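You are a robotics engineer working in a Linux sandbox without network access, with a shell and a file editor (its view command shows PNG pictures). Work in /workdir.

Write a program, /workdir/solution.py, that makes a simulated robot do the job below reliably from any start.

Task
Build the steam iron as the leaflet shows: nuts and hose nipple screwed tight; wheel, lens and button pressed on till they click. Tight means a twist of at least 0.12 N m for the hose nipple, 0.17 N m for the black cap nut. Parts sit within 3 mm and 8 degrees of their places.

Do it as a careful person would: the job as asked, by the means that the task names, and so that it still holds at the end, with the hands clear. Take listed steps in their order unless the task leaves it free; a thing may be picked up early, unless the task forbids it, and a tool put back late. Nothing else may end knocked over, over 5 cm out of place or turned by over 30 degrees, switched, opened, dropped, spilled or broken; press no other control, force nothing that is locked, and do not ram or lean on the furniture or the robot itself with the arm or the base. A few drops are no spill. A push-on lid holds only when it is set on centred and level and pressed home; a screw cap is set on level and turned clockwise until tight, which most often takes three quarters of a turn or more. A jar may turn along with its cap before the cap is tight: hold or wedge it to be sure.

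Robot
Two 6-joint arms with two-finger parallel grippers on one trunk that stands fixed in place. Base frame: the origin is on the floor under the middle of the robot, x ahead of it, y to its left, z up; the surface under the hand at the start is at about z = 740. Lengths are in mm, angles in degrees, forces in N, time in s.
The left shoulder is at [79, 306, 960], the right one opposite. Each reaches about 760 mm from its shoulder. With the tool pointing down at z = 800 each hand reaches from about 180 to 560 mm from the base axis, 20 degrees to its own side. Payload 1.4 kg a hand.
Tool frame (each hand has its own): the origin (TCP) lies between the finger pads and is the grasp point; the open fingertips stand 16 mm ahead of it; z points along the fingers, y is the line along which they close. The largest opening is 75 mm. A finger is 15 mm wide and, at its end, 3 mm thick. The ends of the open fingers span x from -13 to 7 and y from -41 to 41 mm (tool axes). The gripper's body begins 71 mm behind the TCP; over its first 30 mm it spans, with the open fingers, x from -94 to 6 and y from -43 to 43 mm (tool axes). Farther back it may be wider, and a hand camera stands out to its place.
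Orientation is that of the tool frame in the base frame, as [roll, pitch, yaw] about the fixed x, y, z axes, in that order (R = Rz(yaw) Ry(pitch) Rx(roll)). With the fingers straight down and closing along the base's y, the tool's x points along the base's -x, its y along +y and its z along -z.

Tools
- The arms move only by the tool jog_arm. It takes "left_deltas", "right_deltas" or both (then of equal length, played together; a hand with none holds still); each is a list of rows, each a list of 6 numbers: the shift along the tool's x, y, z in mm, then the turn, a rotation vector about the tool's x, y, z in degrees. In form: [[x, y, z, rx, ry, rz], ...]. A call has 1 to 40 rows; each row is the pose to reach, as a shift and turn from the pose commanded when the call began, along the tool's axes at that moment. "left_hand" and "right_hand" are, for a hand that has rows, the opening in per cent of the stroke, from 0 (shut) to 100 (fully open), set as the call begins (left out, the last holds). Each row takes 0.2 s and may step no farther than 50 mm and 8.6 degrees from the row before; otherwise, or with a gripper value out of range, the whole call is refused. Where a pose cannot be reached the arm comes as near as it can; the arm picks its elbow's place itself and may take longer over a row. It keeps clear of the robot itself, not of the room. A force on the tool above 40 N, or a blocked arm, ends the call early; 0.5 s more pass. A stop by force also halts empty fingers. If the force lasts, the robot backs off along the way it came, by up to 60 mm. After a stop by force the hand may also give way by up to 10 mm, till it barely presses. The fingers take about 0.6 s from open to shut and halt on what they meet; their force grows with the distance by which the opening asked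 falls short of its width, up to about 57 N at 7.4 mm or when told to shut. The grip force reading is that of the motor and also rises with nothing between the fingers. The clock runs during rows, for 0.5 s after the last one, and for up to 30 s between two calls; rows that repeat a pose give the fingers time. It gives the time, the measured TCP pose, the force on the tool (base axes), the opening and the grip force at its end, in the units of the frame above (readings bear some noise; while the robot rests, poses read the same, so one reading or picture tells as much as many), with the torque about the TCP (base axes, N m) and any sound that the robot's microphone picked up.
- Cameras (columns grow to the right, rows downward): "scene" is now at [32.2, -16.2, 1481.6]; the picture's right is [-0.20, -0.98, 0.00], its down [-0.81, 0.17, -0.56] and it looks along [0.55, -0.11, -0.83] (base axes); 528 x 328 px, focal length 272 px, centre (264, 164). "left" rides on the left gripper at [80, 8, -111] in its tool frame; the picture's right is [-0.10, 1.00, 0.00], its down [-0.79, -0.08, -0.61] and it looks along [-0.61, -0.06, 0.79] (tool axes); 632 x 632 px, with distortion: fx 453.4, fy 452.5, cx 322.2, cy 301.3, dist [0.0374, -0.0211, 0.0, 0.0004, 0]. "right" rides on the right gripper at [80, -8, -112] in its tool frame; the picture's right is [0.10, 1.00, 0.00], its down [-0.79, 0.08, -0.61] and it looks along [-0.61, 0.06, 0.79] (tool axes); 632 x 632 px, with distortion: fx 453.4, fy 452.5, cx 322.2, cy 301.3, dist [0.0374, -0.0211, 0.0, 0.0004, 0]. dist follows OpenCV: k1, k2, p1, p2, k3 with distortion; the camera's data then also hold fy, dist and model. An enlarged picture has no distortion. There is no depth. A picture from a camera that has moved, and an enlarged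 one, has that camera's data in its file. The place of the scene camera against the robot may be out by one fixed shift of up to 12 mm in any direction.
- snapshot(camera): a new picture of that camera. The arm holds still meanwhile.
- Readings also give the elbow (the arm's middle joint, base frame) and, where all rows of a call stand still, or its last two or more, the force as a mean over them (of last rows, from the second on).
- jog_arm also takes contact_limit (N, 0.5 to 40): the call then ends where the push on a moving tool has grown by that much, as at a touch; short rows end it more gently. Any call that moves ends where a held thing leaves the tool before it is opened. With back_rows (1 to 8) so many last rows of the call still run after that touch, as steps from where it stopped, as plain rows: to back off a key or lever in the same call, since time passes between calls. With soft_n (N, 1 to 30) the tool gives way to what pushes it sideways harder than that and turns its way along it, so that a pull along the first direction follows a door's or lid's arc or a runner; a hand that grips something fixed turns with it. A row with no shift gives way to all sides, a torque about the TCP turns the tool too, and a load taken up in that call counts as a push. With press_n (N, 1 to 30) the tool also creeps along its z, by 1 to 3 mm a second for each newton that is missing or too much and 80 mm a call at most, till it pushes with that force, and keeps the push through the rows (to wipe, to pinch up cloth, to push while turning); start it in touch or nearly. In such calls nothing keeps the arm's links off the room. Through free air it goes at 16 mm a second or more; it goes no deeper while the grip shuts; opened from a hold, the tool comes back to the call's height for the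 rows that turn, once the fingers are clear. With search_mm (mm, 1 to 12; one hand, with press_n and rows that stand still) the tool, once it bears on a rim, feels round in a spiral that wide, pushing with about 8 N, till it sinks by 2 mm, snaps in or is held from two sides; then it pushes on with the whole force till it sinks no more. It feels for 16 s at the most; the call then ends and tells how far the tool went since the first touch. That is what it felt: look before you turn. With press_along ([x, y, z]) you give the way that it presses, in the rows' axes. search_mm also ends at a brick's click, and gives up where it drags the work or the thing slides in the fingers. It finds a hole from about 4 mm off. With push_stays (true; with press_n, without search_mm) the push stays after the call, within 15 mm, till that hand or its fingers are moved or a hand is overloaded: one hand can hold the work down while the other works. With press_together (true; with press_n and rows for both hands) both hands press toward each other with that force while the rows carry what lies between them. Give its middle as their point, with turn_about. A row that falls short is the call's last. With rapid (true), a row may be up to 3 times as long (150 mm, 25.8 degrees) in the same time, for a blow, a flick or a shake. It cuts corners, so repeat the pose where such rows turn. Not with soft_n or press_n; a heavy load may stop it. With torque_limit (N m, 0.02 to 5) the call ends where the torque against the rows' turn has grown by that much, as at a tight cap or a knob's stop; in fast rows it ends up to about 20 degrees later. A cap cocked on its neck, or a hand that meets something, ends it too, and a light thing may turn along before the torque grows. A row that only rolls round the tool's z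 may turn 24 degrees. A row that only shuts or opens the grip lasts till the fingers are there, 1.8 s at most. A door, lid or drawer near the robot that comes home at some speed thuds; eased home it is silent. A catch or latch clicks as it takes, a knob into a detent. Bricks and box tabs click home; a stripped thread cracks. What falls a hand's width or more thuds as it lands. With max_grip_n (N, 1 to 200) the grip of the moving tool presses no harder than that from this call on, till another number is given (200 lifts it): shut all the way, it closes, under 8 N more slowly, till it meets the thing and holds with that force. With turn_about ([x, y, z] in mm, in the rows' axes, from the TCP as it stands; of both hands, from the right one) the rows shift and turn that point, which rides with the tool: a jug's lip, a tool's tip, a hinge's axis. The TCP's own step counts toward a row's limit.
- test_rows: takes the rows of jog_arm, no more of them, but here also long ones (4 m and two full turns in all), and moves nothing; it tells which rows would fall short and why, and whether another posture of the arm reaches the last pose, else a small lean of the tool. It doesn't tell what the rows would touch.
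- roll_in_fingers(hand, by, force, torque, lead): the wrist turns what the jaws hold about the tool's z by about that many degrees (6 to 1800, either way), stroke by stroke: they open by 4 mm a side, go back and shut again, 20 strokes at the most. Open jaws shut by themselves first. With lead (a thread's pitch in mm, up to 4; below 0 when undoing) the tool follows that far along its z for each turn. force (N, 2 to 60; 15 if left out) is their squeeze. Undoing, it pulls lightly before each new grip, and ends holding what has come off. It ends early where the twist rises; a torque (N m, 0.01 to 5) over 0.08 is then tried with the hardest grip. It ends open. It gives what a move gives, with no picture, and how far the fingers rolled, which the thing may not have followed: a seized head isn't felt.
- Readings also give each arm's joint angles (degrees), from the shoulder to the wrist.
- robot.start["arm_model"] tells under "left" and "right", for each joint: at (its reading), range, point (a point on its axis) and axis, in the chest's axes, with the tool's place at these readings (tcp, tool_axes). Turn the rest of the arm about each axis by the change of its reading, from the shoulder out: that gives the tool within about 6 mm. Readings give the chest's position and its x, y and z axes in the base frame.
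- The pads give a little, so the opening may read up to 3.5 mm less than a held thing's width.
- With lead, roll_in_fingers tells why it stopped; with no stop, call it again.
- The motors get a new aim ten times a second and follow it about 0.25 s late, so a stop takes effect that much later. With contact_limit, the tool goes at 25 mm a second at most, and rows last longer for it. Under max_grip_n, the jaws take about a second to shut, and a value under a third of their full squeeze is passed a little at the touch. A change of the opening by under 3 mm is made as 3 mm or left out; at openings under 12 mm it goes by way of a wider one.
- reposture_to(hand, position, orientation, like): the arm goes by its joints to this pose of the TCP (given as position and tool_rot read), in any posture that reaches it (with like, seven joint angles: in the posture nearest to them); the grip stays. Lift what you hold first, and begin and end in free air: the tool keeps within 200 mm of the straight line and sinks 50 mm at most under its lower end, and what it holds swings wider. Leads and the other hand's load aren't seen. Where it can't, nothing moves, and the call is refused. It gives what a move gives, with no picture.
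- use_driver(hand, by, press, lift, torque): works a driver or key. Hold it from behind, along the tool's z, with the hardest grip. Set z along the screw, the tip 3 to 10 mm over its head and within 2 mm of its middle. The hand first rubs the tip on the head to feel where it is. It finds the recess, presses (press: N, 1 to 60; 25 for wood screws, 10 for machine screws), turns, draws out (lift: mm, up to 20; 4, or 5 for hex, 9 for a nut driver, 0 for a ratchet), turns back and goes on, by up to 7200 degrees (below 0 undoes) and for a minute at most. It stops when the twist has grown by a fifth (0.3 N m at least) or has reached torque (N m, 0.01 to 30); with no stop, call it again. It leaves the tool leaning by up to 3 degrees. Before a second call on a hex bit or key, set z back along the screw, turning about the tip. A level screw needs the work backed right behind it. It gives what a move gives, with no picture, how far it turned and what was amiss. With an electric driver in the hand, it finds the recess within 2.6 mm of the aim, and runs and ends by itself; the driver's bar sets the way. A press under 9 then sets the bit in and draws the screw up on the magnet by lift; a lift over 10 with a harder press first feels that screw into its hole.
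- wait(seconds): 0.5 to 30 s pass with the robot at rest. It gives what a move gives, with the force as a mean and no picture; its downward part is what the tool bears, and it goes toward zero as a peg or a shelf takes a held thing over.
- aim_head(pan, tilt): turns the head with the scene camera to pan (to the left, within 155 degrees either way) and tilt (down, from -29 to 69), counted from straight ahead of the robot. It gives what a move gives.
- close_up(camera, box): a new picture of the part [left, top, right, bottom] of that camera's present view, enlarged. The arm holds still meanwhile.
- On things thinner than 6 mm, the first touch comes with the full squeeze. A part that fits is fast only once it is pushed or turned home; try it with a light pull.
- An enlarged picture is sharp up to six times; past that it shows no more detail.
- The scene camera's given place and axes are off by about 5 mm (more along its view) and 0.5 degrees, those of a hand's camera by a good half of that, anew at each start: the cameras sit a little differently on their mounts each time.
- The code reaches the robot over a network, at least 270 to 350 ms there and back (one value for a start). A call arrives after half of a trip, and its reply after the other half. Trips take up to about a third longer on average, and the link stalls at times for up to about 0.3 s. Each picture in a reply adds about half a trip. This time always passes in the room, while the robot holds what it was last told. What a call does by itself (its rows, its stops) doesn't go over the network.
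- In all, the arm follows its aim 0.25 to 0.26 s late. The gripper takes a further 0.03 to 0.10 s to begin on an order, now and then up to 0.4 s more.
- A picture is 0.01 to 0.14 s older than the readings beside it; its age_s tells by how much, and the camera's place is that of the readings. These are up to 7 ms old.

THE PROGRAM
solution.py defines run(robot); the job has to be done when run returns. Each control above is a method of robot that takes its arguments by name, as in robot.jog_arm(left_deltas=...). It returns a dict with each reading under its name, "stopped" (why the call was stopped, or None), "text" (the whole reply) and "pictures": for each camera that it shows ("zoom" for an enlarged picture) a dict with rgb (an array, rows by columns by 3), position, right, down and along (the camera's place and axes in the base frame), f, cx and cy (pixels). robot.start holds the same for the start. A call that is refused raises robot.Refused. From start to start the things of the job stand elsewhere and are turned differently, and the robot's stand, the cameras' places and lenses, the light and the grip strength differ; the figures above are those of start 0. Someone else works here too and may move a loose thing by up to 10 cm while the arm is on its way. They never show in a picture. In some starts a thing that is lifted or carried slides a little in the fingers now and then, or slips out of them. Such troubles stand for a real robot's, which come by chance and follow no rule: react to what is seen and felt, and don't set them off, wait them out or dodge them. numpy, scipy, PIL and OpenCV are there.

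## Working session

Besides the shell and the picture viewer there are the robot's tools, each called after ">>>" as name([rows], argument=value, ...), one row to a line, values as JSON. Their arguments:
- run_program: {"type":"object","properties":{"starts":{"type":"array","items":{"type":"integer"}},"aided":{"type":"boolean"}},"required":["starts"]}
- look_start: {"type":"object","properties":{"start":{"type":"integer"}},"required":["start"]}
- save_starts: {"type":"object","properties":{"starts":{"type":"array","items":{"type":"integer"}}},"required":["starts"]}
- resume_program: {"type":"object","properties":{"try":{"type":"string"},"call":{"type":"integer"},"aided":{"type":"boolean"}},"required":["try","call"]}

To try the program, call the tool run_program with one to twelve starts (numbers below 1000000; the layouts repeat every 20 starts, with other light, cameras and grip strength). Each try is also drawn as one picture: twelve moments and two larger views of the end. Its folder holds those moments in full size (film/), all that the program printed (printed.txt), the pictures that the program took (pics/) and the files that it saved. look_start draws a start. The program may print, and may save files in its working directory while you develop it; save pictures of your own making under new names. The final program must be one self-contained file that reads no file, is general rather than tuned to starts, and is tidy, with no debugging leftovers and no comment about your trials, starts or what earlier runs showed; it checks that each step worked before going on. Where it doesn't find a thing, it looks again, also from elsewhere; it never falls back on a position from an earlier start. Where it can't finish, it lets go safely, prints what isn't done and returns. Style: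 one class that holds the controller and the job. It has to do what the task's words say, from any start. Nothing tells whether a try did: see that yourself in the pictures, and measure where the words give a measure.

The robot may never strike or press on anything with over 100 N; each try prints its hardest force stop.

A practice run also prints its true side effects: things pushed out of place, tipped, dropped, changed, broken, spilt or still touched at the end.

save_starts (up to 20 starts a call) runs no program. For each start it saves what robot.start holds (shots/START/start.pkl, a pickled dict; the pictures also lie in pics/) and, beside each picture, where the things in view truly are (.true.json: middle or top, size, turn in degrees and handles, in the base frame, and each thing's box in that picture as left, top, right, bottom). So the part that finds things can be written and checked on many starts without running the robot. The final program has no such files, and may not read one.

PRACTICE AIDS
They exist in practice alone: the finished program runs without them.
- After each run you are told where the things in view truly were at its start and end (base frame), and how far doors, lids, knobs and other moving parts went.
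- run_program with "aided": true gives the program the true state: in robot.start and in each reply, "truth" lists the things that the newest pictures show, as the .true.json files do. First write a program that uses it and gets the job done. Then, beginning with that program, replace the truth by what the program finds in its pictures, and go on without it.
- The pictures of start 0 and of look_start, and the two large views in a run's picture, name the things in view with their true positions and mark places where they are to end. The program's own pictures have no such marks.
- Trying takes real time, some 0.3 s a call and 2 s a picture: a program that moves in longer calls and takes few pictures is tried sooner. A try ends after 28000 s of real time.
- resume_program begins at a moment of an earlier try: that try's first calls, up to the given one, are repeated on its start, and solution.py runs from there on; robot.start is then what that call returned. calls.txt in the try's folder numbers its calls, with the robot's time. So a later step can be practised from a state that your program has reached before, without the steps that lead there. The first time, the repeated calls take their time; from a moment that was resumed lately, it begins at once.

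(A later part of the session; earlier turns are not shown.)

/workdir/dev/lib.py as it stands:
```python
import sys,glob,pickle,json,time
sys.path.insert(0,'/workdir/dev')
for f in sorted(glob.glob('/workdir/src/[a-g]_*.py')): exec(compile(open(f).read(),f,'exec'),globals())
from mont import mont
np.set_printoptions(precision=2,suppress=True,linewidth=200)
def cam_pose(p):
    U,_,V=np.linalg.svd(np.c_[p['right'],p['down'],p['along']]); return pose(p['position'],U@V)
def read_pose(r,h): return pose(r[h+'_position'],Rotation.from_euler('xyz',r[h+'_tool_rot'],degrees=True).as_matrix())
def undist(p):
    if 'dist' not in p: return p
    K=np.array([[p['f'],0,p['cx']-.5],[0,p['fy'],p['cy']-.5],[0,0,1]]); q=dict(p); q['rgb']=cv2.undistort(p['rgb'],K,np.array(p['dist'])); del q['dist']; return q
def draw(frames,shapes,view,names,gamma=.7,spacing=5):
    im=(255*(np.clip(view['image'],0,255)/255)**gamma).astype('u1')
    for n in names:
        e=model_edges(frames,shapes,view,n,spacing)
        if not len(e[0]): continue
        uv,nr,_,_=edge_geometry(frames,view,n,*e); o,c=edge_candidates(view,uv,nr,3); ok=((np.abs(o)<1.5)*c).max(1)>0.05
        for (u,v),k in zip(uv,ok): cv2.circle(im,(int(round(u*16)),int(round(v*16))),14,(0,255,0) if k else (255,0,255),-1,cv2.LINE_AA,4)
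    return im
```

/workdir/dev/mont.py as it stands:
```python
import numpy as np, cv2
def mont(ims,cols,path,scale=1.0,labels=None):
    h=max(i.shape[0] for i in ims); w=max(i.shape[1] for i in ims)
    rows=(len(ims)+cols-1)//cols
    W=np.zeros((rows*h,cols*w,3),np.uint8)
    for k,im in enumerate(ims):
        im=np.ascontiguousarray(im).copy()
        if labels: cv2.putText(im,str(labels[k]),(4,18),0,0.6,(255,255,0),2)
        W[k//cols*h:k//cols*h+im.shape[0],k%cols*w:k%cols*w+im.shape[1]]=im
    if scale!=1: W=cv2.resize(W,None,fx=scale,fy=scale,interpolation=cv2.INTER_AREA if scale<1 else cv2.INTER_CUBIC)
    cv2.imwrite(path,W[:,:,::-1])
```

>>> run_program(starts=[0,2,3,5,7,12,13,16,18,19,24,30], aided=true)

```text
start 0: the program ran to its end; ended at 2330 s after 1196 calls; force stops 0; side effects: none; picture: runs/016_start0/film.png
truly, at the start (base frame, mm): soleplate middle [529.0, -124.0, 811.0], turned -157.0 degrees; heating element middle [615.0, 243.0, 755.0], turned -90.0 degrees; pressure plate middle [522.0, 253.0, 748.0], turned -90.0 degrees; thermostat middle [703.0, 196.0, 763.0], turned 155.0 degrees; thermal fuse middle [535.0, 136.0, 754.0], turned -90.0 degrees; steel cover middle [596.0, -439.0, 771.0], turned -88.0 degrees; cork handle middle [486.0, -417.0, 758.0], turned -88.0 degrees; white spacer middle [454.0, 300.0, 752.0], turned -90.0 degrees; handle post middle [404.0, -364.0, 766.0], turned -88.0 degrees; white spacer middle [399.0, 300.0, 752.0], turned -90.0 degrees; handle post middle [406.0, -424.0, 766.0], turned -88.0 degrees; black cap nut middle [397.0, 225.0, 753.0], turned 90.0 degrees; black cap nut middle [397.0, 150.0, 753.0], turned 90.0 degrees; thermostat wheel middle [465.0, 130.0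, 751.0], turned 90.0 degrees; yellow lamp lens middle [455.0, 195.0, 750.0], turned 90.0 degrees; hose nipple middle [485.0, -539.0, 758.0], turned 92.0 degrees
truly, at the end (base frame, mm): soleplate middle [375.0, -44.0, 811.0], turned -92.0 degrees; steel cover middle [375.0, -46.0, 782.0], turned -93.0 degrees; cork handle middle [375.0, -48.0, 859.0], turned -92.0 degrees; handle post middle [377.0, -9.0, 822.0], turned -74.0 degrees; handle post middle [373.0, -104.0, 822.0], turned -146.0 degrees; black cap nut middle [374.0, -104.0, 879.0], turned -82.0 degrees; black cap nut middle [376.0, -9.0, 879.0], turned 144.0 degrees; thermostat wheel middle [376.0, -58.0, 808.0], turned -48.0 degrees; yellow lamp lens middle [378.0, 13.0, 806.0], turned 139.0 degrees; red steam button middle [376.0, 17.0, 873.0], turned 89.0 degrees
Setback: the fuse is not seen where it was
Setback: the thermostat is not seen on its seat
Setback: the cover was missed
The iron is built.

start 2: the program ran to its end; ended at 2140 s after 1061 calls; force stops 0; side effects: none; picture: runs/016_start2/film.png
truly, at the start (base frame, mm): soleplate middle [455.0, 129.0, 811.0], turned -44.0 degrees; heating element middle [566.0, 467.0, 755.0], turned -94.0 degrees; pressure plate middle [475.0, 485.0, 748.0], turned -94.0 degrees; thermostat middle [691.0, 403.0, 763.0], turned -33.0 degrees; thermal fuse middle [478.0, 367.0, 754.0], turned -94.0 degrees; steel cover middle [551.0, -170.0, 771.0], turned -92.0 degrees; cork handle middle [442.0, -141.0, 758.0], turned -92.0 degrees; white spacer middle [411.0, 538.0, 752.0], turned -94.0 degrees; handle post middle [364.0, -83.0, 766.0], turned -92.0 degrees; washer middle [347.0, -208.0, 753.0], turned -92.0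 degrees; white spacer middle [356.0, 542.0, 752.0], turned -94.0 degrees; handle post middle [362.0, -143.0, 766.0], turned -92.0 degrees; washer middle [345.0, -260.0, 753.0], turned -92.0 degrees; black cap nut middle [347.0, 467.0, 753.0], turned 86.0 degrees; black cap nut middle [341.0, 393.0, 753.0], turned 86.0 degrees; thermostat wheel middle [407.0, 367.0, 751.0], turned 86.0 degrees
truly, at the end (base frame, mm): soleplate middle [352.0, 92.0, 811.0], turned -105.0 degrees; steel cover middle [352.0, 92.0, 782.0], turned -106.0 degrees; cork handle middle [351.0, 89.0, 859.0], turned -105.0 degrees; handle post middle [337.0, 33.0, 822.0], turned -93.0 degrees; handle post middle [361.0, 126.0, 822.0], turned -100.0 degrees; black cap nut middle [337.0, 34.0, 879.0], turned -45.0 degrees; black cap nut middle [361.0, 125.0, 879.0], turned -34.0 degrees; thermostat wheel middle [350.0, 79.0, 808.0], turned -113.0 degrees; yellow lamp lens middle [369.0, 148.0, 806.0], turned 82.0 degrees; hose nipple middle [365.0, 7.0, 814.0], turned 43.0 degrees; red steam button middle [367.0, 152.0, 873.0], turned 77.0 degrees; iron element tray middle [463.0, 443.0, 748.0], turned -94.0 degrees
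Setback: the soleplate or the plate is not seen where it was
Setback: the fuse is not seen where it was
Setback: the soleplate or the post is not seen where it was
The iron is built.

start 3: the program ran to its end; ended at 1077 s after 613 calls; force stops 0; side effects: none; picture: runs/016_start3/film.png
truly, at the start (base frame, mm): soleplate middle [456.0, 43.0, 811.0], turned -137.0 degrees; heating element middle [520.0, 397.0, 755.0], turned -80.0 degrees; pressure plate middle [428.0, 392.0, 748.0], turned -80.0 degrees; thermostat middle [583.0, 269.0, 767.0], turned 142.0 degrees; steel cover middle [502.0, -248.0, 771.0], turned -83.0 degrees; cork handle middle [390.0, -237.0, 758.0], turned -83.0 degrees; white spacer middle [353.0, 428.0, 752.0], turned -80.0 degrees; handle post middle [304.0, -192.0, 766.0], turned -83.0 degrees; washer middle [306.0, -318.0, 753.0], turned -83.0 degrees; white spacer middle [299.0, 418.0, 752.0], turned -80.0 degrees; handle post middle [311.0, -252.0, 766.0], turned -83.0 degrees; black cap nut middle [308.0, 344.0, 753.0], turned 100.0 degrees; black cap nut middle [321.0, 270.0, 753.0], turned 100.0 degrees; thermostat wheel middle [391.0, 262.0, 751.0], turned 100.0 degrees; yellow lamp lens middle [370.0, 324.0, 750.0], turned 100.0 degrees; hose nipple middle [400.0, -358.0, 758.0], turned 97.0 degrees
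truly, at the end (base frame, mm): soleplate middle [357.0, 81.0, 811.0], turned -135.0 degrees; heating element middle [348.0, 72.0, 765.0], turned -135.0 degrees; pressure plate middle [428.0, 400.0, 748.0], turned -82.0 degrees; thermostat middle [581.0, 274.0, 767.0], turned 141.0 degrees; steel cover middle [502.0, -248.0, 771.0], turned -83.0 degrees; cork handle middle [390.0, -237.0, 758.0], turned -83.0 degrees; white spacer middle [348.0, 456.0, 752.0], turned -49.0 degrees; handle post middle [304.0, -192.0, 766.0], turned -83.0 degrees; washer middle [306.0, -318.0, 753.0], turned -83.0 degrees; white spacer middle [298.0, 427.0, 752.0], turned -81.0 degrees; handle post middle [311.0, -252.0, 766.0], turned -83.0 degrees; washer middle [313.0, -369.0, 753.0], turned -83.0 degrees; black cap nut middle [307.0, 353.0, 753.0], turned 99.0 degrees; black cap nut middle [319.0, 279.0, 753.0], turned 99.0 degrees; thermostat wheel middle [389.0, 270.0, 751.0], turned 99.0 degrees; yellow lamp lens middle [369.0, 332.0, 750.0], turned 99.0 degrees
Setback: the soleplate was missed
Setback: the soleplate was missed
Setback: the fingers did not get down to the element
Setback: the element was missed
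Setback: the fingers did not get down to the plate
Setback: the plate is not seen where it was
Setback: the plate is not seen where it was
Setback: the plate is not seen where it was
Setback: the plate is not seen where it was
Setback: the plate is not seen where it was
Setback: the plate was missed
Not done: plate, fuse, thermostat, spacer, spacer, cover, wheel, lens, nipple, post, post, handle, washer, washer, nut, nut, button

start 5: the program ran to its end; ended at 1326 s after 783 calls; force stops 0; side effects: none; picture: runs/016_start5/film.png
truly, at the start (base frame, mm): soleplate middle [425.0, -13.0, 811.0], turned 66.0 degrees; heating element middle [527.0, 318.0, 755.0], turned -89.0 degrees; pressure plate middle [435.0, 328.0, 748.0], turned -89.0 degrees; steel cover middle [500.0, -344.0, 771.0], turned -89.0 degrees; cork handle middle [389.0, -322.0, 758.0], turned -89.0 degrees; white spacer middle [366.0, 374.0, 752.0], turned -89.0 degrees; handle post middle [308.0, -268.0, 766.0], turned -89.0 degrees; washer middle [298.0, -394.0, 753.0], turned -89.0 degrees; white spacer middle [311.0, 374.0, 752.0], turned -89.0 degrees; handle post middle [309.0, -328.0, 766.0], turned -89.0 degrees; washer middle [299.0, -446.0, 753.0], turned -89.0 degrees; black cap nut middle [309.0, 299.0, 753.0], turned 91.0 degrees; black cap nut middle [310.0, 224.0, 753.0], turned 91.0 degrees; thermostat wheel middle [378.0, 205.0, 751.0], turned 91.0 degrees; yellow lamp lens middle [368.0, 269.0, 750.0], turned 91.0 degrees; hose nipple middle [387.0, -443.0, 758.0], turned 91.0 degrees
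truly, at the end (base frame, mm): soleplate middle [380.0, 35.0, 811.0], turned -151.0 degrees; steel cover middle [379.0, 34.0, 782.0], turned -152.0 degrees; cork handle middle [378.0, 34.0, 859.0], turned -151.0 degrees; handle post middle [411.0, 52.0, 822.0], turned -166.0 degrees; washer middle [419.0, 61.0, 868.0], turned 29.0 degrees; handle post middle [327.0, 6.0, 822.0], turned 87.0 degrees; washer middle [284.0, -425.0, 745.0], turned 19.0 degrees; black cap nut middle [309.0, 299.0, 753.0], turned 91.0 degrees; black cap nut middle [310.0, 224.0, 753.0], turned 91.0 degrees; thermostat wheel middle [369.0, 28.0, 808.0], turned 46.0 degrees; yellow lamp lens middle [431.0, 62.0, 807.0], turned 170.0 degrees; hose nipple middle [326.0, -33.0, 814.0], turned -38.0 degrees; iron cover tray middle [420.0, -351.0, 748.0], turned -88.0 degrees
Setback: the washer is not seen on its seat
Setback: the washer cannot be reached on the iron
Setback: the washer cannot be reached on the iron
Setback: the washer cannot be reached on the iron
Setback: the washer cannot be reached on the iron
Setback: the washer cannot be reached on the iron
Setback: the washer cannot be reached on the iron
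Not done: washer, washer, nut, nut, button

start 7: the program ran to its end; ended at 1624 s after 859 calls; force stops 0; side effects: none; picture: runs/016_start7/film.png
truly, at the start (base frame, mm): soleplate middle [518.0, 86.0, 811.0], turned -96.0 degrees; heating element middle [555.0, 468.0, 755.0], turned -90.0 degrees; pressure plate middle [463.0, 479.0, 748.0], turned -90.0 degrees; thermal fuse middle [475.0, 361.0, 754.0], turned -90.0 degrees; steel cover middle [574.0, -211.0, 771.0], turned -90.0 degrees; cork handle middle [464.0, -185.0, 758.0], turned -90.0 degrees; white spacer middle [395.0, 526.0, 752.0], turned -90.0 degrees; handle post middle [385.0, -129.0, 766.0], turned -90.0 degrees; washer middle [371.0, -254.0, 753.0], turned -90.0 degrees; white spacer middle [340.0, 526.0, 752.0], turned -90.0 degrees; handle post middle [384.0, -189.0, 766.0], turned -90.0 degrees; washer middle [371.0, -306.0, 753.0], turned -90.0 degrees; black cap nut middle [337.0, 451.0, 753.0], turned 90.0 degrees; black cap nut middle [337.0, 376.0, 753.0], turned 90.0 degrees; thermostat wheel middle [405.0, 356.0, 751.0], turned 90.0 degrees; yellow lamp lens middle [395.0, 421.0, 750.0], turned 90.0 degrees
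truly, at the end (base frame, mm): soleplate middle [431.0, 97.0, 811.0], turned -127.0 degrees; heating element middle [424.0, 85.0, 765.0], turned -126.0 degrees; pressure plate middle [424.0, 86.0, 767.0], turned -126.0 degrees; thermostat middle [424.0, 85.0, 786.0], turned 92.0 degrees; thermal fuse middle [440.0, 107.0, 774.0], turned -135.0 degrees; steel cover middle [370.0, -459.0, 767.0], turned -179.0 degrees; cork handle middle [464.0, -185.0, 758.0], turned -90.0 degrees; white spacer middle [396.0, 49.0, 779.0], turned 56.0 degrees; handle post middle [385.0, -129.0, 766.0], turned -90.0 degrees; washer middle [371.0, -254.0, 753.0], turned -90.0 degrees; white spacer middle [452.0, 124.0, 779.0], turned -111.0 degrees; handle post middle [384.0, -189.0, 766.0], turned -90.0 degrees; black cap nut middle [337.0, 451.0, 753.0], turned 90.0 degrees; black cap nut middle [337.0, 376.0, 753.0], turned 90.0 degrees; thermostat wheel middle [405.0, 356.0, 751.0], turned 90.0 degrees; hose nipple middle [459.0, -306.0, 758.0], turned 90.0 degrees
Setback: the left arm was stopped: stopped in row 18 (left hand): the held thing left the tool; the commanded pose is now the measured one
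Setback: the cover is not seen where it was
Setback: the soleplate or the cover is not seen where it was
Setback: the cover is not seen where it was
Setback: the soleplate or the cover is not seen where it was
Setback: the cover is not seen where it was
Setback: the seat of the cover is out of reach
Setback: the soleplate or the cover is not seen where it was
Not done: cover, wheel, lens, nipple, post, post, handle, washer, washer, nut, nut, button

start 12: the program ran to its end; ended at 1956 s after 954 calls; force stops 0; side effects: none; picture: runs/016_start12/film.png
truly, at the start (base frame, mm): soleplate middle [441.0, 33.0, 811.0], turned -111.0 degrees; heating element middle [530.0, 387.0, 755.0], turned -90.0 degrees; pressure plate middle [438.0, 398.0, 748.0], turned -90.0 degrees; thermostat middle [566.0, 271.0, 767.0], turned -133.0 degrees; thermal fuse middle [450.0, 280.0, 754.0], turned -90.0 degrees; steel cover middle [512.0, -262.0, 771.0], turned -95.0 degrees; cork handle middle [404.0, -227.0, 758.0], turned -95.0 degrees; handle post middle [329.0, -166.0, 766.0], turned -95.0 degrees; washer middle [306.0, -289.0, 753.0], turned -95.0 degrees; handle post middle [324.0, -226.0, 766.0], turned -95.0 degrees; washer middle [302.0, -341.0, 753.0], turned -95.0 degrees; black cap nut middle [312.0, 370.0, 753.0], turned 90.0 degrees; black cap nut middle [312.0, 295.0, 753.0], turned 90.0 degrees; thermostat wheel middle [380.0, 275.0, 751.0], turned 90.0 degrees; yellow lamp lens middle [370.0, 340.0, 750.0], turned 90.0 degrees; hose nipple middle [390.0, -348.0, 758.0], turned 85.0 degrees
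truly, at the end (base frame, mm): soleplate middle [371.0, 16.0, 811.0], turned -150.0 degrees; steel cover middle [370.0, 15.0, 782.0], turned -152.0 degrees; cork handle middle [368.0, 15.0, 859.0], turned -150.0 degrees; handle post middle [402.0, 33.0, 822.0], turned -146.0 degrees; black cap nut middle [319.0, -14.0, 879.0], turned 17.0 degrees; black cap nut middle [401.0, 33.0, 879.0], turned 13.0 degrees; thermostat wheel middle [361.0, 9.0, 808.0], turned 33.0 degrees; hose nipple middle [318.0, -53.0, 814.0], turned 26.0 degrees; red steam button middle [425.0, 47.0, 873.0], turned 71.0 degrees; iron element tray middle [430.0, 355.0, 748.0], turned -90.0 degrees
Setback: the thermostat is not seen where it was
Setback: the soleplate or the wheel is not seen where it was
The iron is built.

start 13: the program ran to its end; ended at 1136 s after 636 calls; force stops 1, the hardest at 44 N; side effects: press cover is still touched; picture: runs/016_start13/film.png
truly, at the start (base frame, mm): soleplate middle [487.0, 47.0, 811.0], turned 5.0 degrees; heating element middle [623.0, 361.0, 755.0], turned -90.0 degrees; pressure plate middle [531.0, 372.0, 748.0], turned -90.0 degrees; thermostat middle [763.0, 393.0, 763.0], turned 50.0 degrees; steel cover middle [590.0, -248.0, 771.0], turned -87.0 degrees; cork handle middle [479.0, -229.0, 758.0], turned -87.0 degrees; white spacer middle [464.0, 420.0, 752.0], turned -90.0 degrees; handle post middle [396.0, -177.0, 766.0], turned -87.0 degrees; washer middle [390.0, -303.0, 753.0], turned -87.0 degrees; white spacer middle [409.0, 421.0, 752.0], turned -90.0 degrees; handle post middle [399.0, -237.0, 766.0], turned -87.0 degrees; washer middle [392.0, -355.0, 753.0], turned -87.0 degrees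; black cap nut middle [405.0, 346.0, 753.0], turned 90.0 degrees; black cap nut middle [405.0, 271.0, 753.0], turned 90.0 degrees; thermostat wheel middle [473.0, 250.0, 751.0], turned 90.0 degrees; hose nipple middle [480.0, -350.0, 758.0], turned 93.0 degrees
truly, at the end (base frame, mm): soleplate middle [451.0, -503.0, 811.0], turned -167.0 degrees; heating element middle [437.0, -505.0, 765.0], turned -167.0 degrees; pressure plate middle [438.0, -506.0, 767.0], turned -167.0 degrees; thermostat middle [438.0, -506.0, 786.0], turned 67.0 degrees; thermal fuse middle [464.0, -500.0, 775.0], turned 108.0 degrees; steel cover middle [488.0, -514.0, 877.0], turned -177.0 degrees; cork handle middle [479.0, -228.0, 758.0], turned -87.0 degrees; white spacer middle [392.0, -516.0, 779.0], turned -103.0 degrees; handle post middle [397.0, -177.0, 766.0], turned -87.0 degrees; white spacer middle [485.0, -495.0, 779.0], turned 177.0 degrees; handle post middle [400.0, -237.0, 766.0], turned -87.0 degrees; washer middle [393.0, -355.0, 753.0], turned -87.0 degrees; black cap nut middle [405.0, 346.0, 753.0], turned 90.0 degrees; black cap nut middle [405.0, 271.0, 753.0], turned 90.0 degrees; thermostat wheel middle [473.0, 250.0, 751.0], turned 90.0 degrees; yellow lamp lens middle [463.0, 315.0, 750.0], turned 90.0 degrees
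Setback: the fingers did not get down to the soleplate
Setback: the soleplate or the thermostat is not seen where it was
Setback: the soleplate or the thermostat is not seen where it was
Setback: the right arm was stopped: stopped in row 7 (right hand): the held thing left the tool; the commanded pose is now the measured one
Setback: the cover did not go on
Setback: the right arm was stopped: stopped in row 10 (right hand): the force on the tool changed by as much as was asked; the commanded pose now lies on the row's line, as far along as the tool got
Setback: the iron was not found
Setback: the iron was not found
Setback: the iron was not found
Setback: the iron was not found
Not done: cover, wheel, lens, nipple, post, post, handle, washer, washer, nut, nut, button

start 16: the program ran to its end; ended at 2125 s after 1003 calls; force stops 0; side effects: none; picture: runs/016_start16/film.png
truly, at the start (base frame, mm): soleplate middle [545.0, 32.0, 811.0], turned -90.0 degrees; heating element middle [633.0, 386.0, 755.0], turned -97.0 degrees; pressure plate middle [543.0, 407.0, 748.0], turned -97.0 degrees; thermostat middle [640.0, 243.0, 767.0], turned 99.0 degrees; steel cover middle [589.0, -227.0, 771.0], turned -87.0 degrees; cork handle middle [478.0, -208.0, 758.0], turned -87.0 degrees; white spacer middle [481.0, 462.0, 752.0], turned -97.0 degrees; handle post middle [395.0, -156.0, 766.0], turned -87.0 degrees; washer middle [388.0, -282.0, 753.0], turned -87.0 degrees; white spacer middle [427.0, 469.0, 752.0], turned -97.0 degrees; handle post middle [398.0, -216.0, 766.0], turned -87.0 degrees; washer middle [391.0, -334.0, 753.0], turned -87.0 degrees; black cap nut middle [415.0, 395.0, 753.0], turned 83.0 degrees; black cap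 nut middle [406.0, 320.0, 753.0], turned 83.0 degrees; thermostat wheel middle [471.0, 292.0, 751.0], turned 83.0 degrees; yellow lamp lens middle [469.0, 358.0, 750.0], turned 83.0 degrees
truly, at the end (base frame, mm): soleplate middle [399.0, 26.0, 811.0], turned -106.0 degrees; steel cover middle [399.0, 26.0, 782.0], turned -107.0 degrees; cork handle middle [398.0, 22.0, 859.0], turned -106.0 degrees; handle post middle [408.0, 60.0, 822.0], turned -80.0 degrees; handle post middle [383.0, -31.0, 822.0], turned -118.0 degrees; black cap nut middle [383.0, -31.0, 879.0], turned 155.0 degrees; black cap nut middle [409.0, 60.0, 879.0], turned -15.0 degrees; thermostat wheel middle [397.0, 14.0, 808.0], turned -100.0 degrees; yellow lamp lens middle [416.0, 83.0, 806.0], turned 88.0 degrees; hose nipple middle [410.0, -59.0, 814.0], turned 51.0 degrees; red steam button middle [416.0, 85.0, 873.0], turned 56.0 degrees
Setback: the seat of the element is out of reach
Setback: the seat of the element is out of reach
The iron is built.

start 18: the program ran to its end; ended at 2040 s after 1009 calls; force stops 0; side effects: none; picture: runs/016_start18/film.png
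truly, at the start (base frame, mm): soleplate middle [448.0, 97.0, 811.0], turned -48.0 degrees; heating element middle [511.0, 486.0, 755.0], turned -85.0 degrees; pressure plate middle [418.0, 488.0, 748.0], turned -85.0 degrees; thermostat middle [681.0, 382.0, 763.0], turned 135.0 degrees; thermal fuse middle [441.0, 372.0, 754.0], turned -85.0 degrees; steel cover middle [508.0, -239.0, 771.0], turned -94.0 degrees; cork handle middle [400.0, -207.0, 758.0], turned -94.0 degrees; white spacer middle [346.0, 529.0, 752.0], turned -85.0 degrees; handle post middle [324.0, -146.0, 766.0], turned -94.0 degrees; washer middle [303.0, -270.0, 753.0], turned -94.0 degrees; white spacer middle [291.0, 524.0, 752.0], turned -85.0 degrees; handle post middle [320.0, -206.0, 766.0], turned -94.0 degrees; washer middle [299.0, -322.0, 753.0], turned -94.0 degrees; black cap nut middle [295.0, 449.0, 753.0], turned 95.0 degrees; black cap nut middle [302.0, 375.0, 753.0], turned 95.0 degrees; thermostat wheel middle [371.0, 361.0, 751.0], turned 95.0 degrees
truly, at the end (base frame, mm): soleplate middle [355.0, 11.0, 811.0], turned -149.0 degrees; steel cover middle [355.0, 11.0, 782.0], turned -150.0 degrees; cork handle middle [353.0, 10.0, 859.0], turned -150.0 degrees; handle post middle [384.0, 30.0, 822.0], turned 63.0 degrees; black cap nut middle [385.0, 30.0, 879.0], turned -126.0 degrees; black cap nut middle [304.0, -20.0, 879.0], turned -55.0 degrees; thermostat wheel middle [345.0, 5.0, 808.0], turned 125.0 degrees; yellow lamp lens middle [406.0, 41.0, 806.0], turned 90.0 degrees; hose nipple middle [305.0, -58.0, 814.0], turned 23.0 degrees; red steam button middle [409.0, 43.0, 873.0], turned 42.0 degrees; iron element tray middle [414.0, 445.0, 748.0],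 turned -85.0 degrees
Setback: the spacer is not seen where it was
The iron is built.

start 19: the program ran to its end; ended at 828 s after 491 calls; force stops 1, the hardest at 46 N; side effects: press wheel is still touched; picture: runs/016_start19/film.png
truly, at the start (base frame, mm): soleplate middle [375.0, 82.0, 811.0], turned -63.0 degrees; heating element middle [513.0, 414.0, 755.0], turned -85.0 degrees; pressure plate middle [421.0, 417.0, 748.0], turned -85.0 degrees; thermostat middle [478.0, 261.0, 767.0], turned -142.0 degrees; thermal fuse middle [444.0, 301.0, 754.0], turned -85.0 degrees; steel cover middle [526.0, -248.0, 771.0], turned -93.0 degrees; cork handle middle [417.0, -218.0, 758.0], turned -93.0 degrees; handle post middle [340.0, -159.0, 766.0], turned -93.0 degrees; washer middle [321.0, -283.0, 753.0], turned -93.0 degrees; handle post middle [337.0, -219.0, 766.0], turned -93.0 degrees; black cap nut middle [298.0, 378.0, 753.0], turned 95.0 degrees; black cap nut middle [305.0, 303.0, 753.0], turned 95.0 degrees; thermostat wheel middle [374.0, 289.0, 751.0], turned 95.0 degrees; yellow lamp lens middle [358.0, 353.0, 750.0], turned 95.0 degrees; hose nipple middle [407.0, -339.0, 758.0], turned 87.0 degrees; red steam button middle [353.0, 408.0, 750.0], turned 95.0 degrees
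truly, at the end (base frame, mm): soleplate middle [268.0, 476.0, 811.0], turned -3.0 degrees; heating element middle [282.0, 476.0, 765.0], turned -2.0 degrees; pressure plate middle [280.0, 475.0, 767.0], turned -3.0 degrees; steel cover middle [258.0, 490.0, 842.0], turned -105.0 degrees; cork handle middle [417.0, -218.0, 758.0], turned -93.0 degrees; handle post middle [340.0, -159.0, 766.0], turned -93.0 degrees; washer middle [321.0, -283.0, 753.0], turned -93.0 degrees; handle post middle [337.0, -219.0, 766.0], turned -93.0 degrees; washer middle [319.0, -335.0, 753.0], turned -93.0 degrees; thermostat wheel middle [278.0, 469.0, 850.0], turned 6.0 degrees; hose nipple middle [407.0, -339.0, 758.0], turned 87.0 degrees; iron element tray middle [431.0, 656.0, 748.0], turned -106.0 degrees
Setback: the element is not seen where it was
Setback: the wheel did not go on
Setback: the iron was not found
Setback: the iron was not found
Setback: the iron was not found
Setback: the iron was not found
Setback: the iron was not found
Setback: the iron was not found
Not done: wheel, lens, nipple, post, post, handle, washer, washer, nut, nut, button

start 24: the program ran to its end; ended at 1946 s after 970 calls; force stops 0; side effects: none; picture: runs/016_start24/film.png
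truly, at the start (base frame, mm): soleplate middle [460.0, 108.0, 811.0], turned -32.0 degrees; heating element middle [533.0, 460.0, 755.0], turned -92.0 degrees; pressure plate middle [441.0, 474.0, 748.0], turned -92.0 degrees; thermostat middle [678.0, 396.0, 763.0], turned 100.0 degrees; thermal fuse middle [450.0, 356.0, 754.0], turned -92.0 degrees; steel cover middle [480.0, -230.0, 771.0], turned 82.0 degrees; cork handle middle [396.0, -213.0, 758.0], turned -96.0 degrees; handle post middle [323.0, -150.0, 766.0], turned -96.0 degrees; washer middle [297.0, -273.0, 753.0], turned -96.0 degrees; handle post middle [316.0, -209.0, 766.0], turned -96.0 degrees; black cap nut middle [314.0, 450.0, 753.0], turned 88.0 degrees; black cap nut middle [312.0, 375.0, 753.0], turned 88.0 degrees; thermostat wheel middle [380.0, 353.0, 751.0], turned 88.0 degrees; yellow lamp lens middle [372.0, 418.0, 750.0], turned 88.0 degrees; hose nipple middle [379.0, -334.0, 758.0], turned 84.0 degrees; red steam button middle [373.0, 473.0, 750.0], turned 88.0 degrees
truly, at the end (base frame, mm): soleplate middle [359.0, 36.0, 811.0], turned -134.0 degrees; steel cover middle [358.0, 35.0, 782.0], turned -136.0 degrees; cork handle middle [355.0, 33.0, 859.0], turned -134.0 degrees; handle post middle [383.0, 62.0, 822.0], turned -150.0 degrees; black cap nut middle [317.0, -7.0, 879.0], turned 98.0 degrees; black cap nut middle [383.0, 61.0, 879.0], turned 175.0 degrees; thermostat wheel middle [351.0, 27.0, 808.0], turned -120.0 degrees; yellow lamp lens middle [400.0, 76.0, 806.0], turned 131.0 degrees; hose nipple middle [327.0, -45.0, 814.0], turned 23.0 degrees; red steam button middle [401.0, 80.0, 873.0], turned 83.0 degrees; iron element tray middle [432.0, 431.0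, 748.0], turned -92.0 degrees
The iron is built.

start 30: the program ran to its end; ended at 1963 s after 958 calls; force stops 0; side effects: none; picture: runs/016_start30/film.png
truly, at the start (base frame, mm): soleplate middle [421.0, 92.0, 811.0], turned -161.0 degrees; heating element middle [556.0, 469.0, 755.0], turned -86.0 degrees; pressure plate middle [463.0, 473.0, 748.0], turned -86.0 degrees; thermostat middle [703.0, 383.0, 763.0], turned -137.0 degrees; thermal fuse middle [484.0, 357.0, 754.0], turned -86.0 degrees; steel cover middle [571.0, -157.0, 771.0], turned -90.0 degrees; cork handle middle [461.0, -131.0, 758.0], turned -90.0 degrees; handle post middle [382.0, -76.0, 766.0], turned -90.0 degrees; washer middle [368.0, -201.0, 753.0], turned -90.0 degrees; handle post middle [381.0, -136.0, 766.0], turned -90.0 degrees; washer middle [368.0, -253.0, 753.0], turned -90.0 degrees; black cap nut middle [340.0, 436.0, 753.0], turned 94.0 degrees; black cap nut middle [345.0, 362.0, 753.0], turned 94.0 degrees; thermostat wheel middle [414.0, 347.0, 751.0], turned 94.0 degrees; yellow lamp lens middle [400.0, 411.0, 750.0], turned 94.0 degrees; hose nipple middle [456.0, -253.0, 758.0], turned 90.0 degrees
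truly, at the end (base frame, mm): soleplate middle [328.0, 156.0, 811.0], turned -90.0 degrees; steel cover middle [328.0, 154.0, 782.0], turned -91.0 degrees; cork handle middle [327.0, 152.0, 859.0], turned -90.0 degrees; handle post middle [328.0, 96.0, 822.0], turned 71.0 degrees; handle post middle [328.0, 190.0, 822.0], turned -129.0 degrees; black cap nut middle [328.0, 191.0, 879.0], turned -2.0 degrees; black cap nut middle [328.0, 96.0, 879.0], turned -179.0 degrees; thermostat wheel middle [328.0, 144.0, 808.0], turned -83.0 degrees; yellow lamp lens middle [329.0, 213.0, 806.0], turned 103.0 degrees; hose nipple middle [361.0, 75.0, 814.0], turned 105.0 degrees; red steam button middle [327.0, 217.0, 873.0], turned 101.0 degrees; iron element tray middle [458.0, 430.0, 748.0], turned -86.0 degrees
Setback: the soleplate or the cover is not seen where it was
The iron is built.
```

```bash
cd /workdir && grep -v '   drive' runs/016_start3/log.txt | cut -c1-260 | head -120
```

```text
  14.3 c16 survey iron [(0.77, [432.0, 46.0], -137), (0.42, [506.0, -253.0], -82), (0.2, [400.0, 19.0], 38), (0.3, [432.0, 46.0], 43)]
  14.3 c16 survey cover [(0.77, [488.0, -244.0]), (0.3, [488.0, -243.0]), (0.17, [492.0, -270.0])]
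  14.3 c16 survey plate [(0.77, [414.0, 401.0]), (0.63, [414.0, 401.0]), (0.05, [428.0, 393.0])]
  14.3 c16 survey handle [(0.81, [377.0, -232.0]), (0.7, [375.0, -214.0]), (0.28, [381.0, -262.0])]
  14.3 c16 survey element [(0.58, [505.0, 408.0])]
  14.3 c16 survey thermostat [(0.63, [568.0, 279.0]), (0.24, [568.0, 279.0]), (0.13, [580.0, 285.0])]
  14.3 c16 survey wheel [(0.82, [378.0, 272.0]), (0.05, [343.0, 430.0])]
  14.3 c16 survey post [(0.83, [298.0, -237.0]), (0.81, [291.0, -178.0]), (0.21, [298.0, 270.0]), (0.18, [287.0, 340.0])]
  14.3 c16 survey nut [(0.79, [308.0, 280.0]), (0.75, [296.0, 353.0])]
  14.3 c16 survey nipple [(0.58, [387.0, -342.0]), (0.11, [351.0, 327.0]), (0.11, [393.0, -348.0])]
  14.3 c16 survey spacer [(0.82, [340.0, 436.0]), (0.81, [286.0, 427.0])]
  14.3 c16 survey lens [(0.75, [357.0, 333.0])]
  14.3 c16 survey button [(0.77, [348.0, 387.0]), (0.06, [340.0, 379.0])]
  14.3 c16 survey fuse [(0.7, [445.0, 288.0])]
  14.3 c16 survey washer [(0.83, [301.0, -353.0]), (0.83, [294.0, -302.0]), (0.26, [342.0, 440.0]), (0.02, [489.0, -591.0])]
  14.3 c16 station cost 51.28 25.66
  14.3 c16 station [432.15  46.46] -136.83 -> [303.  60.] -90.00 edge 208.00 66.37
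  14.3 c16 shift 4.19 left 582 30
  42.4 c18   look 1 3.0s [0.74] left hand moved [-17.72   8.4   -0.86  -2.28  -2.06  -3.73] sole0:0.74/237 cove0:0.69/118 hand0:0.84/97 post0:0.76/38 post0:0.80/41 nipp0:0.56/54 wash0:0.61/24 wash0:0.68/26
  46.2 c20   look 2 0.4s [0.78] left hand moved [ 2.06  0.03  0.93 -0.18 -0.09  0.15] sole0:0.78/402 cove0:0.75/50 hand0:0.84/106 post0:0.86/14 post0:0.83/21 nipp0:0.53/59
  49.0 c22   look 3 0.3s [0.78] left hand moved [-1.01  0.79 -0.18  0.11  0.08 -0.06] sole0:0.78/406 cove0:0.79/49 hand0:0.82/107 post0:0.86/12 post0:0.85/17 nipp0:0.57/59
  54.8 c25    text jog_arm left hand out of reach, approached as far as the arm can: row 1 (row 1: joint 4 at its end (1 is at the shoulder); short by 7.0 mm and 1.0 degrees)
  69.0 c32    text jog_arm left hand out of reach, approached as far as the arm can: row 1 (row 1: the arm can't take that pose from this posture; short by 24.0 mm and 4.0 degrees)
  75.6 c36 SETBACK 0 the soleplate was missed
  86.2 c49 survey iron [(0.76, [432.0, 46.0], -137), (0.42, [506.0, -253.0], -82), (0.21, [400.0, 19.0], 38), (0.3, [432.0, 46.0], 43)]
  86.2 c49 survey cover [(0.77, [488.0, -244.0]), (0.3, [488.0, -243.0]), (0.2, [490.0, -255.0])]
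  86.2 c49 survey plate [(0.79, [414.0, 401.0]), (0.65, [414.0, 401.0]), (0.05, [429.0, 393.0])]
  86.2 c49 survey handle [(0.81, [377.0, -232.0]), (0.7, [375.0, -214.0]), (0.28, [382.0, -268.0])]
  86.2 c49 survey element [(0.54, [505.0, 408.0])]
  86.2 c49 survey thermostat [(0.62, [568.0, 279.0]), (0.24, [568.0, 279.0]), (0.13, [580.0, 285.0])]
  86.2 c49 survey wheel [(0.82, [378.0, 272.0]), (0.1, [296.0, 350.0]), (0.05, [337.0, 430.0])]
  86.2 c49 survey post [(0.86, [298.0, -237.0]), (0.82, [291.0, -178.0]), (0.22, [298.0, 270.0]), (0.18, [286.0, 341.0])]
  86.2 c49 survey nut [(0.79, [308.0, 280.0]), (0.74, [296.0, 353.0])]
  86.2 c49 survey nipple [(0.58, [387.0, -342.0]), (0.13, [351.0, 327.0]), (0.03, [395.0, -362.0])]
  86.2 c49 survey spacer [(0.82, [286.0, 427.0]), (0.75, [340.0, 436.0])]
  86.2 c49 survey lens [(0.75, [357.0, 333.0])]
  86.2 c49 survey button [(0.77, [348.0, 387.0]), (0.06, [336.0, 378.0])]
  86.2 c49 survey fuse [(0.73, [445.0, 288.0])]
  86.2 c49 survey washer [(0.83, [301.0, -353.0]), (0.83, [294.0, -302.0]), (0.26, [342.0, 440.0]), (0.01, [461.0, -591.0])]
  86.2 c49 station cost 133.02 29.82
  86.2 c49 station [432.14  46.42] -136.86 -> [343.  60.] -150.00 edge 208.00 15.43
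  86.2 c49 shift 3.60 right 594 30
 112.1 c51   look 4 0.7s [0.8] right hand moved [-14.35   3.16  -6.47   0.02   2.81  -0.93] sole0:0.80/299 plat0:0.76/114 elem0:0.78/77 whee0:0.81/65 nut 0:0.75/18 nut 0:0.73/14 spac0:0.35/16 spac0:0.52/19 lens0:0.71/26 butt0:0.72/26 fuse0:0.59/44
 115.7 c53   look 5 0.6s [0.77] right hand moved [ 0.89  0.52 -0.19  0.01 -0.11 -0.11] sole0:0.77/512 plat0:0.81/47 whee0:0.78/71 nut 0:0.77/20 nut 0:0.70/37 spac0:0.48/16 spac0:0.60/22 lens0:0.74/28 butt0:0.74/28 fuse0:0.56/35
 144.9 c69   look 6 0.5s [0.78] right hand moved [ 0.68 -0.45 -0.85  0.    0.09  0.02] sole0:0.78/455 plat0:0.74/47 whee0:0.75/76 nut 0:0.73/42 nut 0:0.79/18 spac0:0.30/13 spac0:0.53/22 lens0:0.69/29 butt0:0.71/29
 144.9 c69 shift 3.44 left 582 30
 161.7 c72   look 7 0.9s [0.77] left hand moved [-1.66 -4.95 -0.62 -0.38 -0.14  0.03] sole0:0.77/370 cove0:0.75/34 hand0:0.69/11 post0:0.77/10 post0:0.75/36
 165.2 c74   look 8 0.4s [0.78] left hand moved [ 0.43  0.56  0.15 -0.22 -0.19 -0.04] sole0:0.78/410 cove0:0.79/21 post0:0.58/9 post0:0.77/38
 168.5 c76   look 9 0.4s [0.78] left hand moved [-0.23  0.45  0.05 -0.03 -0.04  0.06] sole0:0.78/430 post0:0.79/27
 196.2 c90 SETBACK 0 the soleplate was missed
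 207.4 c103 survey iron [(0.8, [343.0, 60.0], -154), (0.42, [504.0, -253.0], -83), (0.21, [341.0, 70.0], 13), (0.17, [292.0, 36.0], 24)]
 207.4 c103 survey cover [(0.78, [488.0, -244.0]), (0.3, [488.0, -243.0]), (0.18, [492.0, -270.0])]
 207.4 c103 survey plate [(0.8, [414.0, 401.0]), (0.63, [414.0, 401.0]), (0.04, [429.0, 394.0])]
 207.4 c103 survey handle [(0.82, [377.0, -232.0]), (0.7, [375.0, -213.0]), (0.25, [384.0, -289.0])]
 207.4 c103 survey element [(0.53, [505.0, 408.0])]
 207.4 c103 survey thermostat [(0.63, [568.0, 279.0]), (0.24, [568.0, 279.0]), (0.13, [580.0, 285.0])]
 207.4 c103 survey wheel [(0.82, [378.0, 272.0]), (0.04, [343.0, 430.0])]
 207.4 c103 survey post [(0.84, [291.0, -178.0]), (0.83, [298.0, -237.0]), (0.23, [298.0, 270.0]), (0.18, [286.0, 341.0])]
 207.4 c103 survey nut [(0.79, [308.0, 280.0]), (0.76, [296.0, 353.0])]
 207.4 c103 survey nipple [(0.58, [387.0, -342.0]), (0.12, [351.0, 327.0]), (0.1, [393.0, -348.0])]
 207.4 c103 survey spacer [(0.86, [286.0, 427.0]), (0.78, [340.0, 436.0])]
 207.4 c103 survey lens [(0.75, [357.0, 333.0])]
 207.4 c103 survey button [(0.77, [348.0, 387.0]), (0.07, [343.0, 381.0])]
 207.4 c103 survey fuse [(0.73, [445.0, 288.0])]
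 207.4 c103 survey washer [(0.83, [301.0, -353.0]), (0.83, [294.0, -302.0]), (0.26, [342.0, 440.0]), (0.02, [489.0, -591.0])]
 207.4 c103 station cost 28.68 28.68
 207.4 c103 station [343.39  60.14] -153.79 -> [343.39  60.14] -153.79 edge 208.00 14.19
 207.4 c103 way element 0 5.32 left 16 0
 233.6 c105   look 10 0.5s [0.74] left hand moved [-3.11 -1.34  2.12 -0.76 -0.43 -0.01] sole0:0.70/41 elem0:0.74/268 ther0:0.68/124 fuse0:0.65/86
 237.2 c107   look 11 0.4s [0.74] left hand moved [-0.54 -0.3  -0.11 -0.03  0.05  0.05] sole0:0.53/36 elem0:0.74/314 ther0:0.60/138 fuse0:0.61/89
 240.3 c109   look 12 0.5s [0.72] left hand moved [ 0.24 -0.06  0.29 -0.09  0.02  0.02] sole0:0.57/37 elem0:0.72/320 ther0:0.59/139 fuse0:0.63/89
 264.4 c122 SETBACK 0 the fingers did not get down to the element
 275.1 c135 survey iron [(0.8, [343.0, 60.0], -154), (0.41, [506.0, -253.0], -82), (0.21, [341.0, 70.0], 13), (0.14, [513.0, -299.0], 95)]
 275.1 c135 survey cover [(0.78, [488.0, -244.0]), (0.3, [488.0, -243.0]), (0.18, [491.0, -269.0])]
 275.1 c135 survey plate [(0.79, [414.0, 401.0]), (0.64, [414.0, 401.0]), (0.05, [428.0, 393.0])]
 275.1 c135 survey handle [(0.81, [377.0, -232.0]), (0.71, [375.0, -214.0]), (0.26, [384.0, -292.0])]
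 275.1 c135 survey element [(0.56, [505.0, 408.0])]
 275.1 c135 survey thermostat [(0.65, [567.0, 279.0]), (0.25, [568.0, 279.0]), (0.14, [580.0, 286.0])]
 275.1 c135 survey wheel [(0.82, [378.0, 272.0]), (0.12, [296.0, 350.0]), (0.05, [343.0, 430.0])]
 275.1 c135 survey post [(0.81, [291.0, -178.0]), (0.81, [299.0, -237.0]), (0.22, [298.0, 270.0]), (0.18, [286.0, 341.0])]
 275.1 c135 survey nut [(0.78, [308.0, 280.0]), (0.73, [296.0, 353.0])]
 275.1 c135 survey nipple [(0.58, [387.0, -342.0]), (0.12, [351.0, 327.0]), (0.1, [392.0, -347.0])]
 275.1 c135 survey spacer [(0.85, [286.0, 427.0]), (0.79, [340.0, 436.0])]
 275.1 c135 survey lens [(0.74, [357.0, 333.0])]
 275.1 c135 survey button [(0.75, [348.0, 387.0]), (0.07, [336.0, 378.0])]
 275.1 c135 survey fuse [(0.73, [445.0, 288.0])]
 275.1 c135 survey washer [(0.83, [301.0, -353.0]), (0.83, [294.0, -302.0]), (0.26, [342.0, 440.0]), (0.04, [774.0, -596.0])]
 275.1 c135 station cost 24.91 24.91
 275.1 c135 station [343.37  60.09] -153.82 -> [343.37  60.09] -153.82 edge 208.00 11.41
 275.1 c135 way element 0 4.40 left 0 0
 299.0 c137   look 13 0.4s [0.79] left hand moved [-16.85  11.11   1.35  -0.56  -3.99  -2.04] elem0:0.79/374 ther0:0.69/105
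 302.6 c139   look 14 0.3s [0.81] left hand moved [-0.83  0.41 -0.17 -0.29 -0.16 -0.34] elem0:0.81/291 ther0:0.67/86
 305.6 c141   look 15 0.3s [0.8] left hand moved [-0.58  0.12 -0.21 -0.09 -0.27 -0.3 ] plat0:0.84/45 elem0:0.80/295 ther0:0.75/55
 332.2 c155 SETBACK 0 the element was missed
 341.8 c168 survey iron [(0.79, [343.0, 60.0], -154), (0.43, [504.0, -253.0], -83), (0.22, [340.0, 70.0], 13), (0.15, [513.0, -299.0], 96)]
 341.8 c168 survey cover [(0.78, [488.0, -244.0]), (0.3, [488.0, -243.0]), (0.18, [492.0, -270.0])]
 341.8 c168 survey plate [(0.8, [414.0, 401.0]), (0.64, [414.0, 401.0]), (0.04, [429.0, 397.0])]
 341.8 c168 survey handle [(0.81, [377.0, -232.0]), (0.73, [375.0, -214.0]), (0.27, [382.0, -268.0])]
 341.8 c168 survey element [(0.77, [495.0, 426.0])]
 341.8 c168 survey thermostat [(0.67, [568.0, 279.0]), (0.26, [568.0, 280.0]), (0.24, [568.0, 280.0])]
 341.8 c168 survey wheel [(0.82, [378.0, 272.0]), (0.05, [343.0, 430.0])]
 341.8 c168 survey post [(0.81, [291.0, -178.0]), (0.81, [299.0, -237.0]), (0.22, [298.0, 270.0]), (0.19, [286.0, 341.0])]
 341.8 c168 survey nut [(0.79, [308.0, 280.0]), (0.76, [296.0, 353.0])]
 341.8 c168 survey nipple [(0.58, [387.0, -342.0]), (0.13, [351.0, 327.0]), (0.11, [393.0, -348.0])]
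 341.8 c168 survey spacer [(0.86, [286.0, 427.0]), (0.81, [340.0, 436.0])]
 341.8 c168 survey lens [(0.78, [357.0, 334.0])]
 341.8 c168 survey button [(0.77, [348.0, 387.0]), (0.23, [348.0, 387.0])]
 341.8 c168 survey fuse [(0.72, [445.0, 288.0])]
 341.8 c168 survey washer [(0.83, [301.0, -353.0]), (0.83, [294.0, -302.0]), (0.11, [247.0, 61.0]), (0.01, [485.0, -591.0])]
 341.8 c168 station cost 30.38 30.31
 341.8 c168 station [343.39  60.18] -153.79 -> [323.  80.] -135.00 edge 208.00 15.60
 341.8 c168 shift 3.70 left 6 30
 368.5 c170   look 16 0.5s [0.78] left hand moved [ 1.45  7.66 -2.11  0.02  0.43 -0.69] sole0:0.78/484 cove0:0.76/19 hand0:0.81/53 post0:0.78/36 post0:0.74/33 wash0:0.45/21
 371.6 c172   look 17 1.8s [0.78] left hand moved [ 0.22  0.1   0.21  0.03 -0.19  0.11] sole0:0.78/517 cove0:0.71/31 hand0:0.86/13 post0:0.75/38 post0:0.70/32 wash0:0.32/21
 374.6 c174   look 18 0.4s [0.79] left hand moved [ 0.14 -0.22  0.02 -0.02  0.04 -0.06] sole0:0.79/522 cove0:0.66/39 hand0:0.86/14 post0:0.78/38 post0:0.72/33 wash0:0.34/21
 425.5 c200   look 19 0.5s [0.76] left hand moved [-0.7   0.37  0.69  0.3   0.17 -0.14] sole0:0.76/404 cove0:0.70/28 hand0:0.83/107 post0:0.76/9 nipp0:0.59/52
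 425.5 c200 way element 0 5.32 left 16 0
 431.8 c202   look 20 1.0s [0.75] left hand moved [ 1.13  0.41  0.08 -0.4  -0.07 -0.32] sole0:0.75/54 plat0:0.36/121 elem0:0.75/350 ther0:0.61/101 whee0:0.76/40
 435.0 c204   look 21 0.3s [0.73] left hand moved [ 0.04 -2.87  0.03 -0.17  0.   -0.52] sole0:0.79/50 plat0:0.66/165 elem0:0.73/334 ther0:0.75/24 whee0:0.73/106
 437.9 c206   look 22 0.3s [0.74] left hand moved [-0.11  0.04  0.02 -0.05 -0.    0.03] sole0:0.77/51 plat0:0.65/178 elem0:0.74/343 ther0:0.79/37 whee0:0.71/100
```

```bash
cd /workdir && cat dev/show.py dev/replay.py
```

```text
# show.py out_scale cols run:look ...   -> /tmp/a.png
import sys,glob,cv2; sys.path.insert(0,'/workdir/dev')
from mont import mont
scale,cols=float(sys.argv[1]),int(sys.argv[2]); ims=[]; lab=[]
for a in sys.argv[3:]:
    run,s,ks=a.split(':')
    for k in ks.split(','):
        ims.append(cv2.imread(f'/workdir/runs/{int(run):03d}_start{s}/look{int(k):03d}.jpg')[...,::-1]); lab.append(f'{s}:{k}')
mont(ims,cols,'/tmp/a.png',scale,lab)
from lib import *
def load(run,s,k):
    d=f'/workdir/runs/{int(run):03d}_start{s}'; L=pickle.load(open(f'{d}/look{int(k):03d}.pkl','rb'))
    files=[f for f in sorted(glob.glob(d+'/pics/*.png'),key=lambda f:int(f.split('/')[-1].split('_')[0])) if not f.split('/')[-1].startswith('000_')]
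    V=[make_view(dict(src,rgb=cv2.imread(files[src['index']])[...,::-1]),fr) for src,fr in L['views']]
    shapes={n:SHAPES[kind_of(n)] for n in L['names']}; shapes[L['hand']]=gripper_shape(round(L['width']))
    return dict(L,V=V,shapes=shapes,sights=[(V[i],n) for i,n in L['sights']],searches=[(V[i],n) for i,n in L['searches']])
def refit(L): return fit(L['frames'],L['shapes'],L['sights'],L['free'],L['searches'])
def tile(L,frames): 
    ims=[draw(frames,L['shapes'],v,[n for w,n in L['sights'] if w is v]) for v in L['V']]
    return np.hstack([np.pad(i,((0,max(632-i.shape[0],0)),(0,0),(0,0)))[:632] for i in ims])
def deg(g): return np.r_[g[:3],np.degrees(g[3:])]
if __name__=='__main__':
    ims=[];lab=[]
    for a in sys.argv[3:]:
        run,s,ks=a.split(':')
        for k in ks.split(','):
            L=load(run,s,k); t=time.time(); fr,su,_=refit(L); h=L['hand']
            print(s,k,'%.1fs'%(time.time()-t),deg(gap(L['frames'][h][1],fr[h][1])),' '.join('%s:%.2f/%d'%(n[:4],a,c) for (v,n),(a,c) in zip(L['sights'],su) if c>8))
            ims.append(tile(L,fr)); lab.append(f'{s}:{k}')
    mont(ims,int(sys.argv[2]),'/tmp/a.png',float(sys.argv[1]),lab)
```

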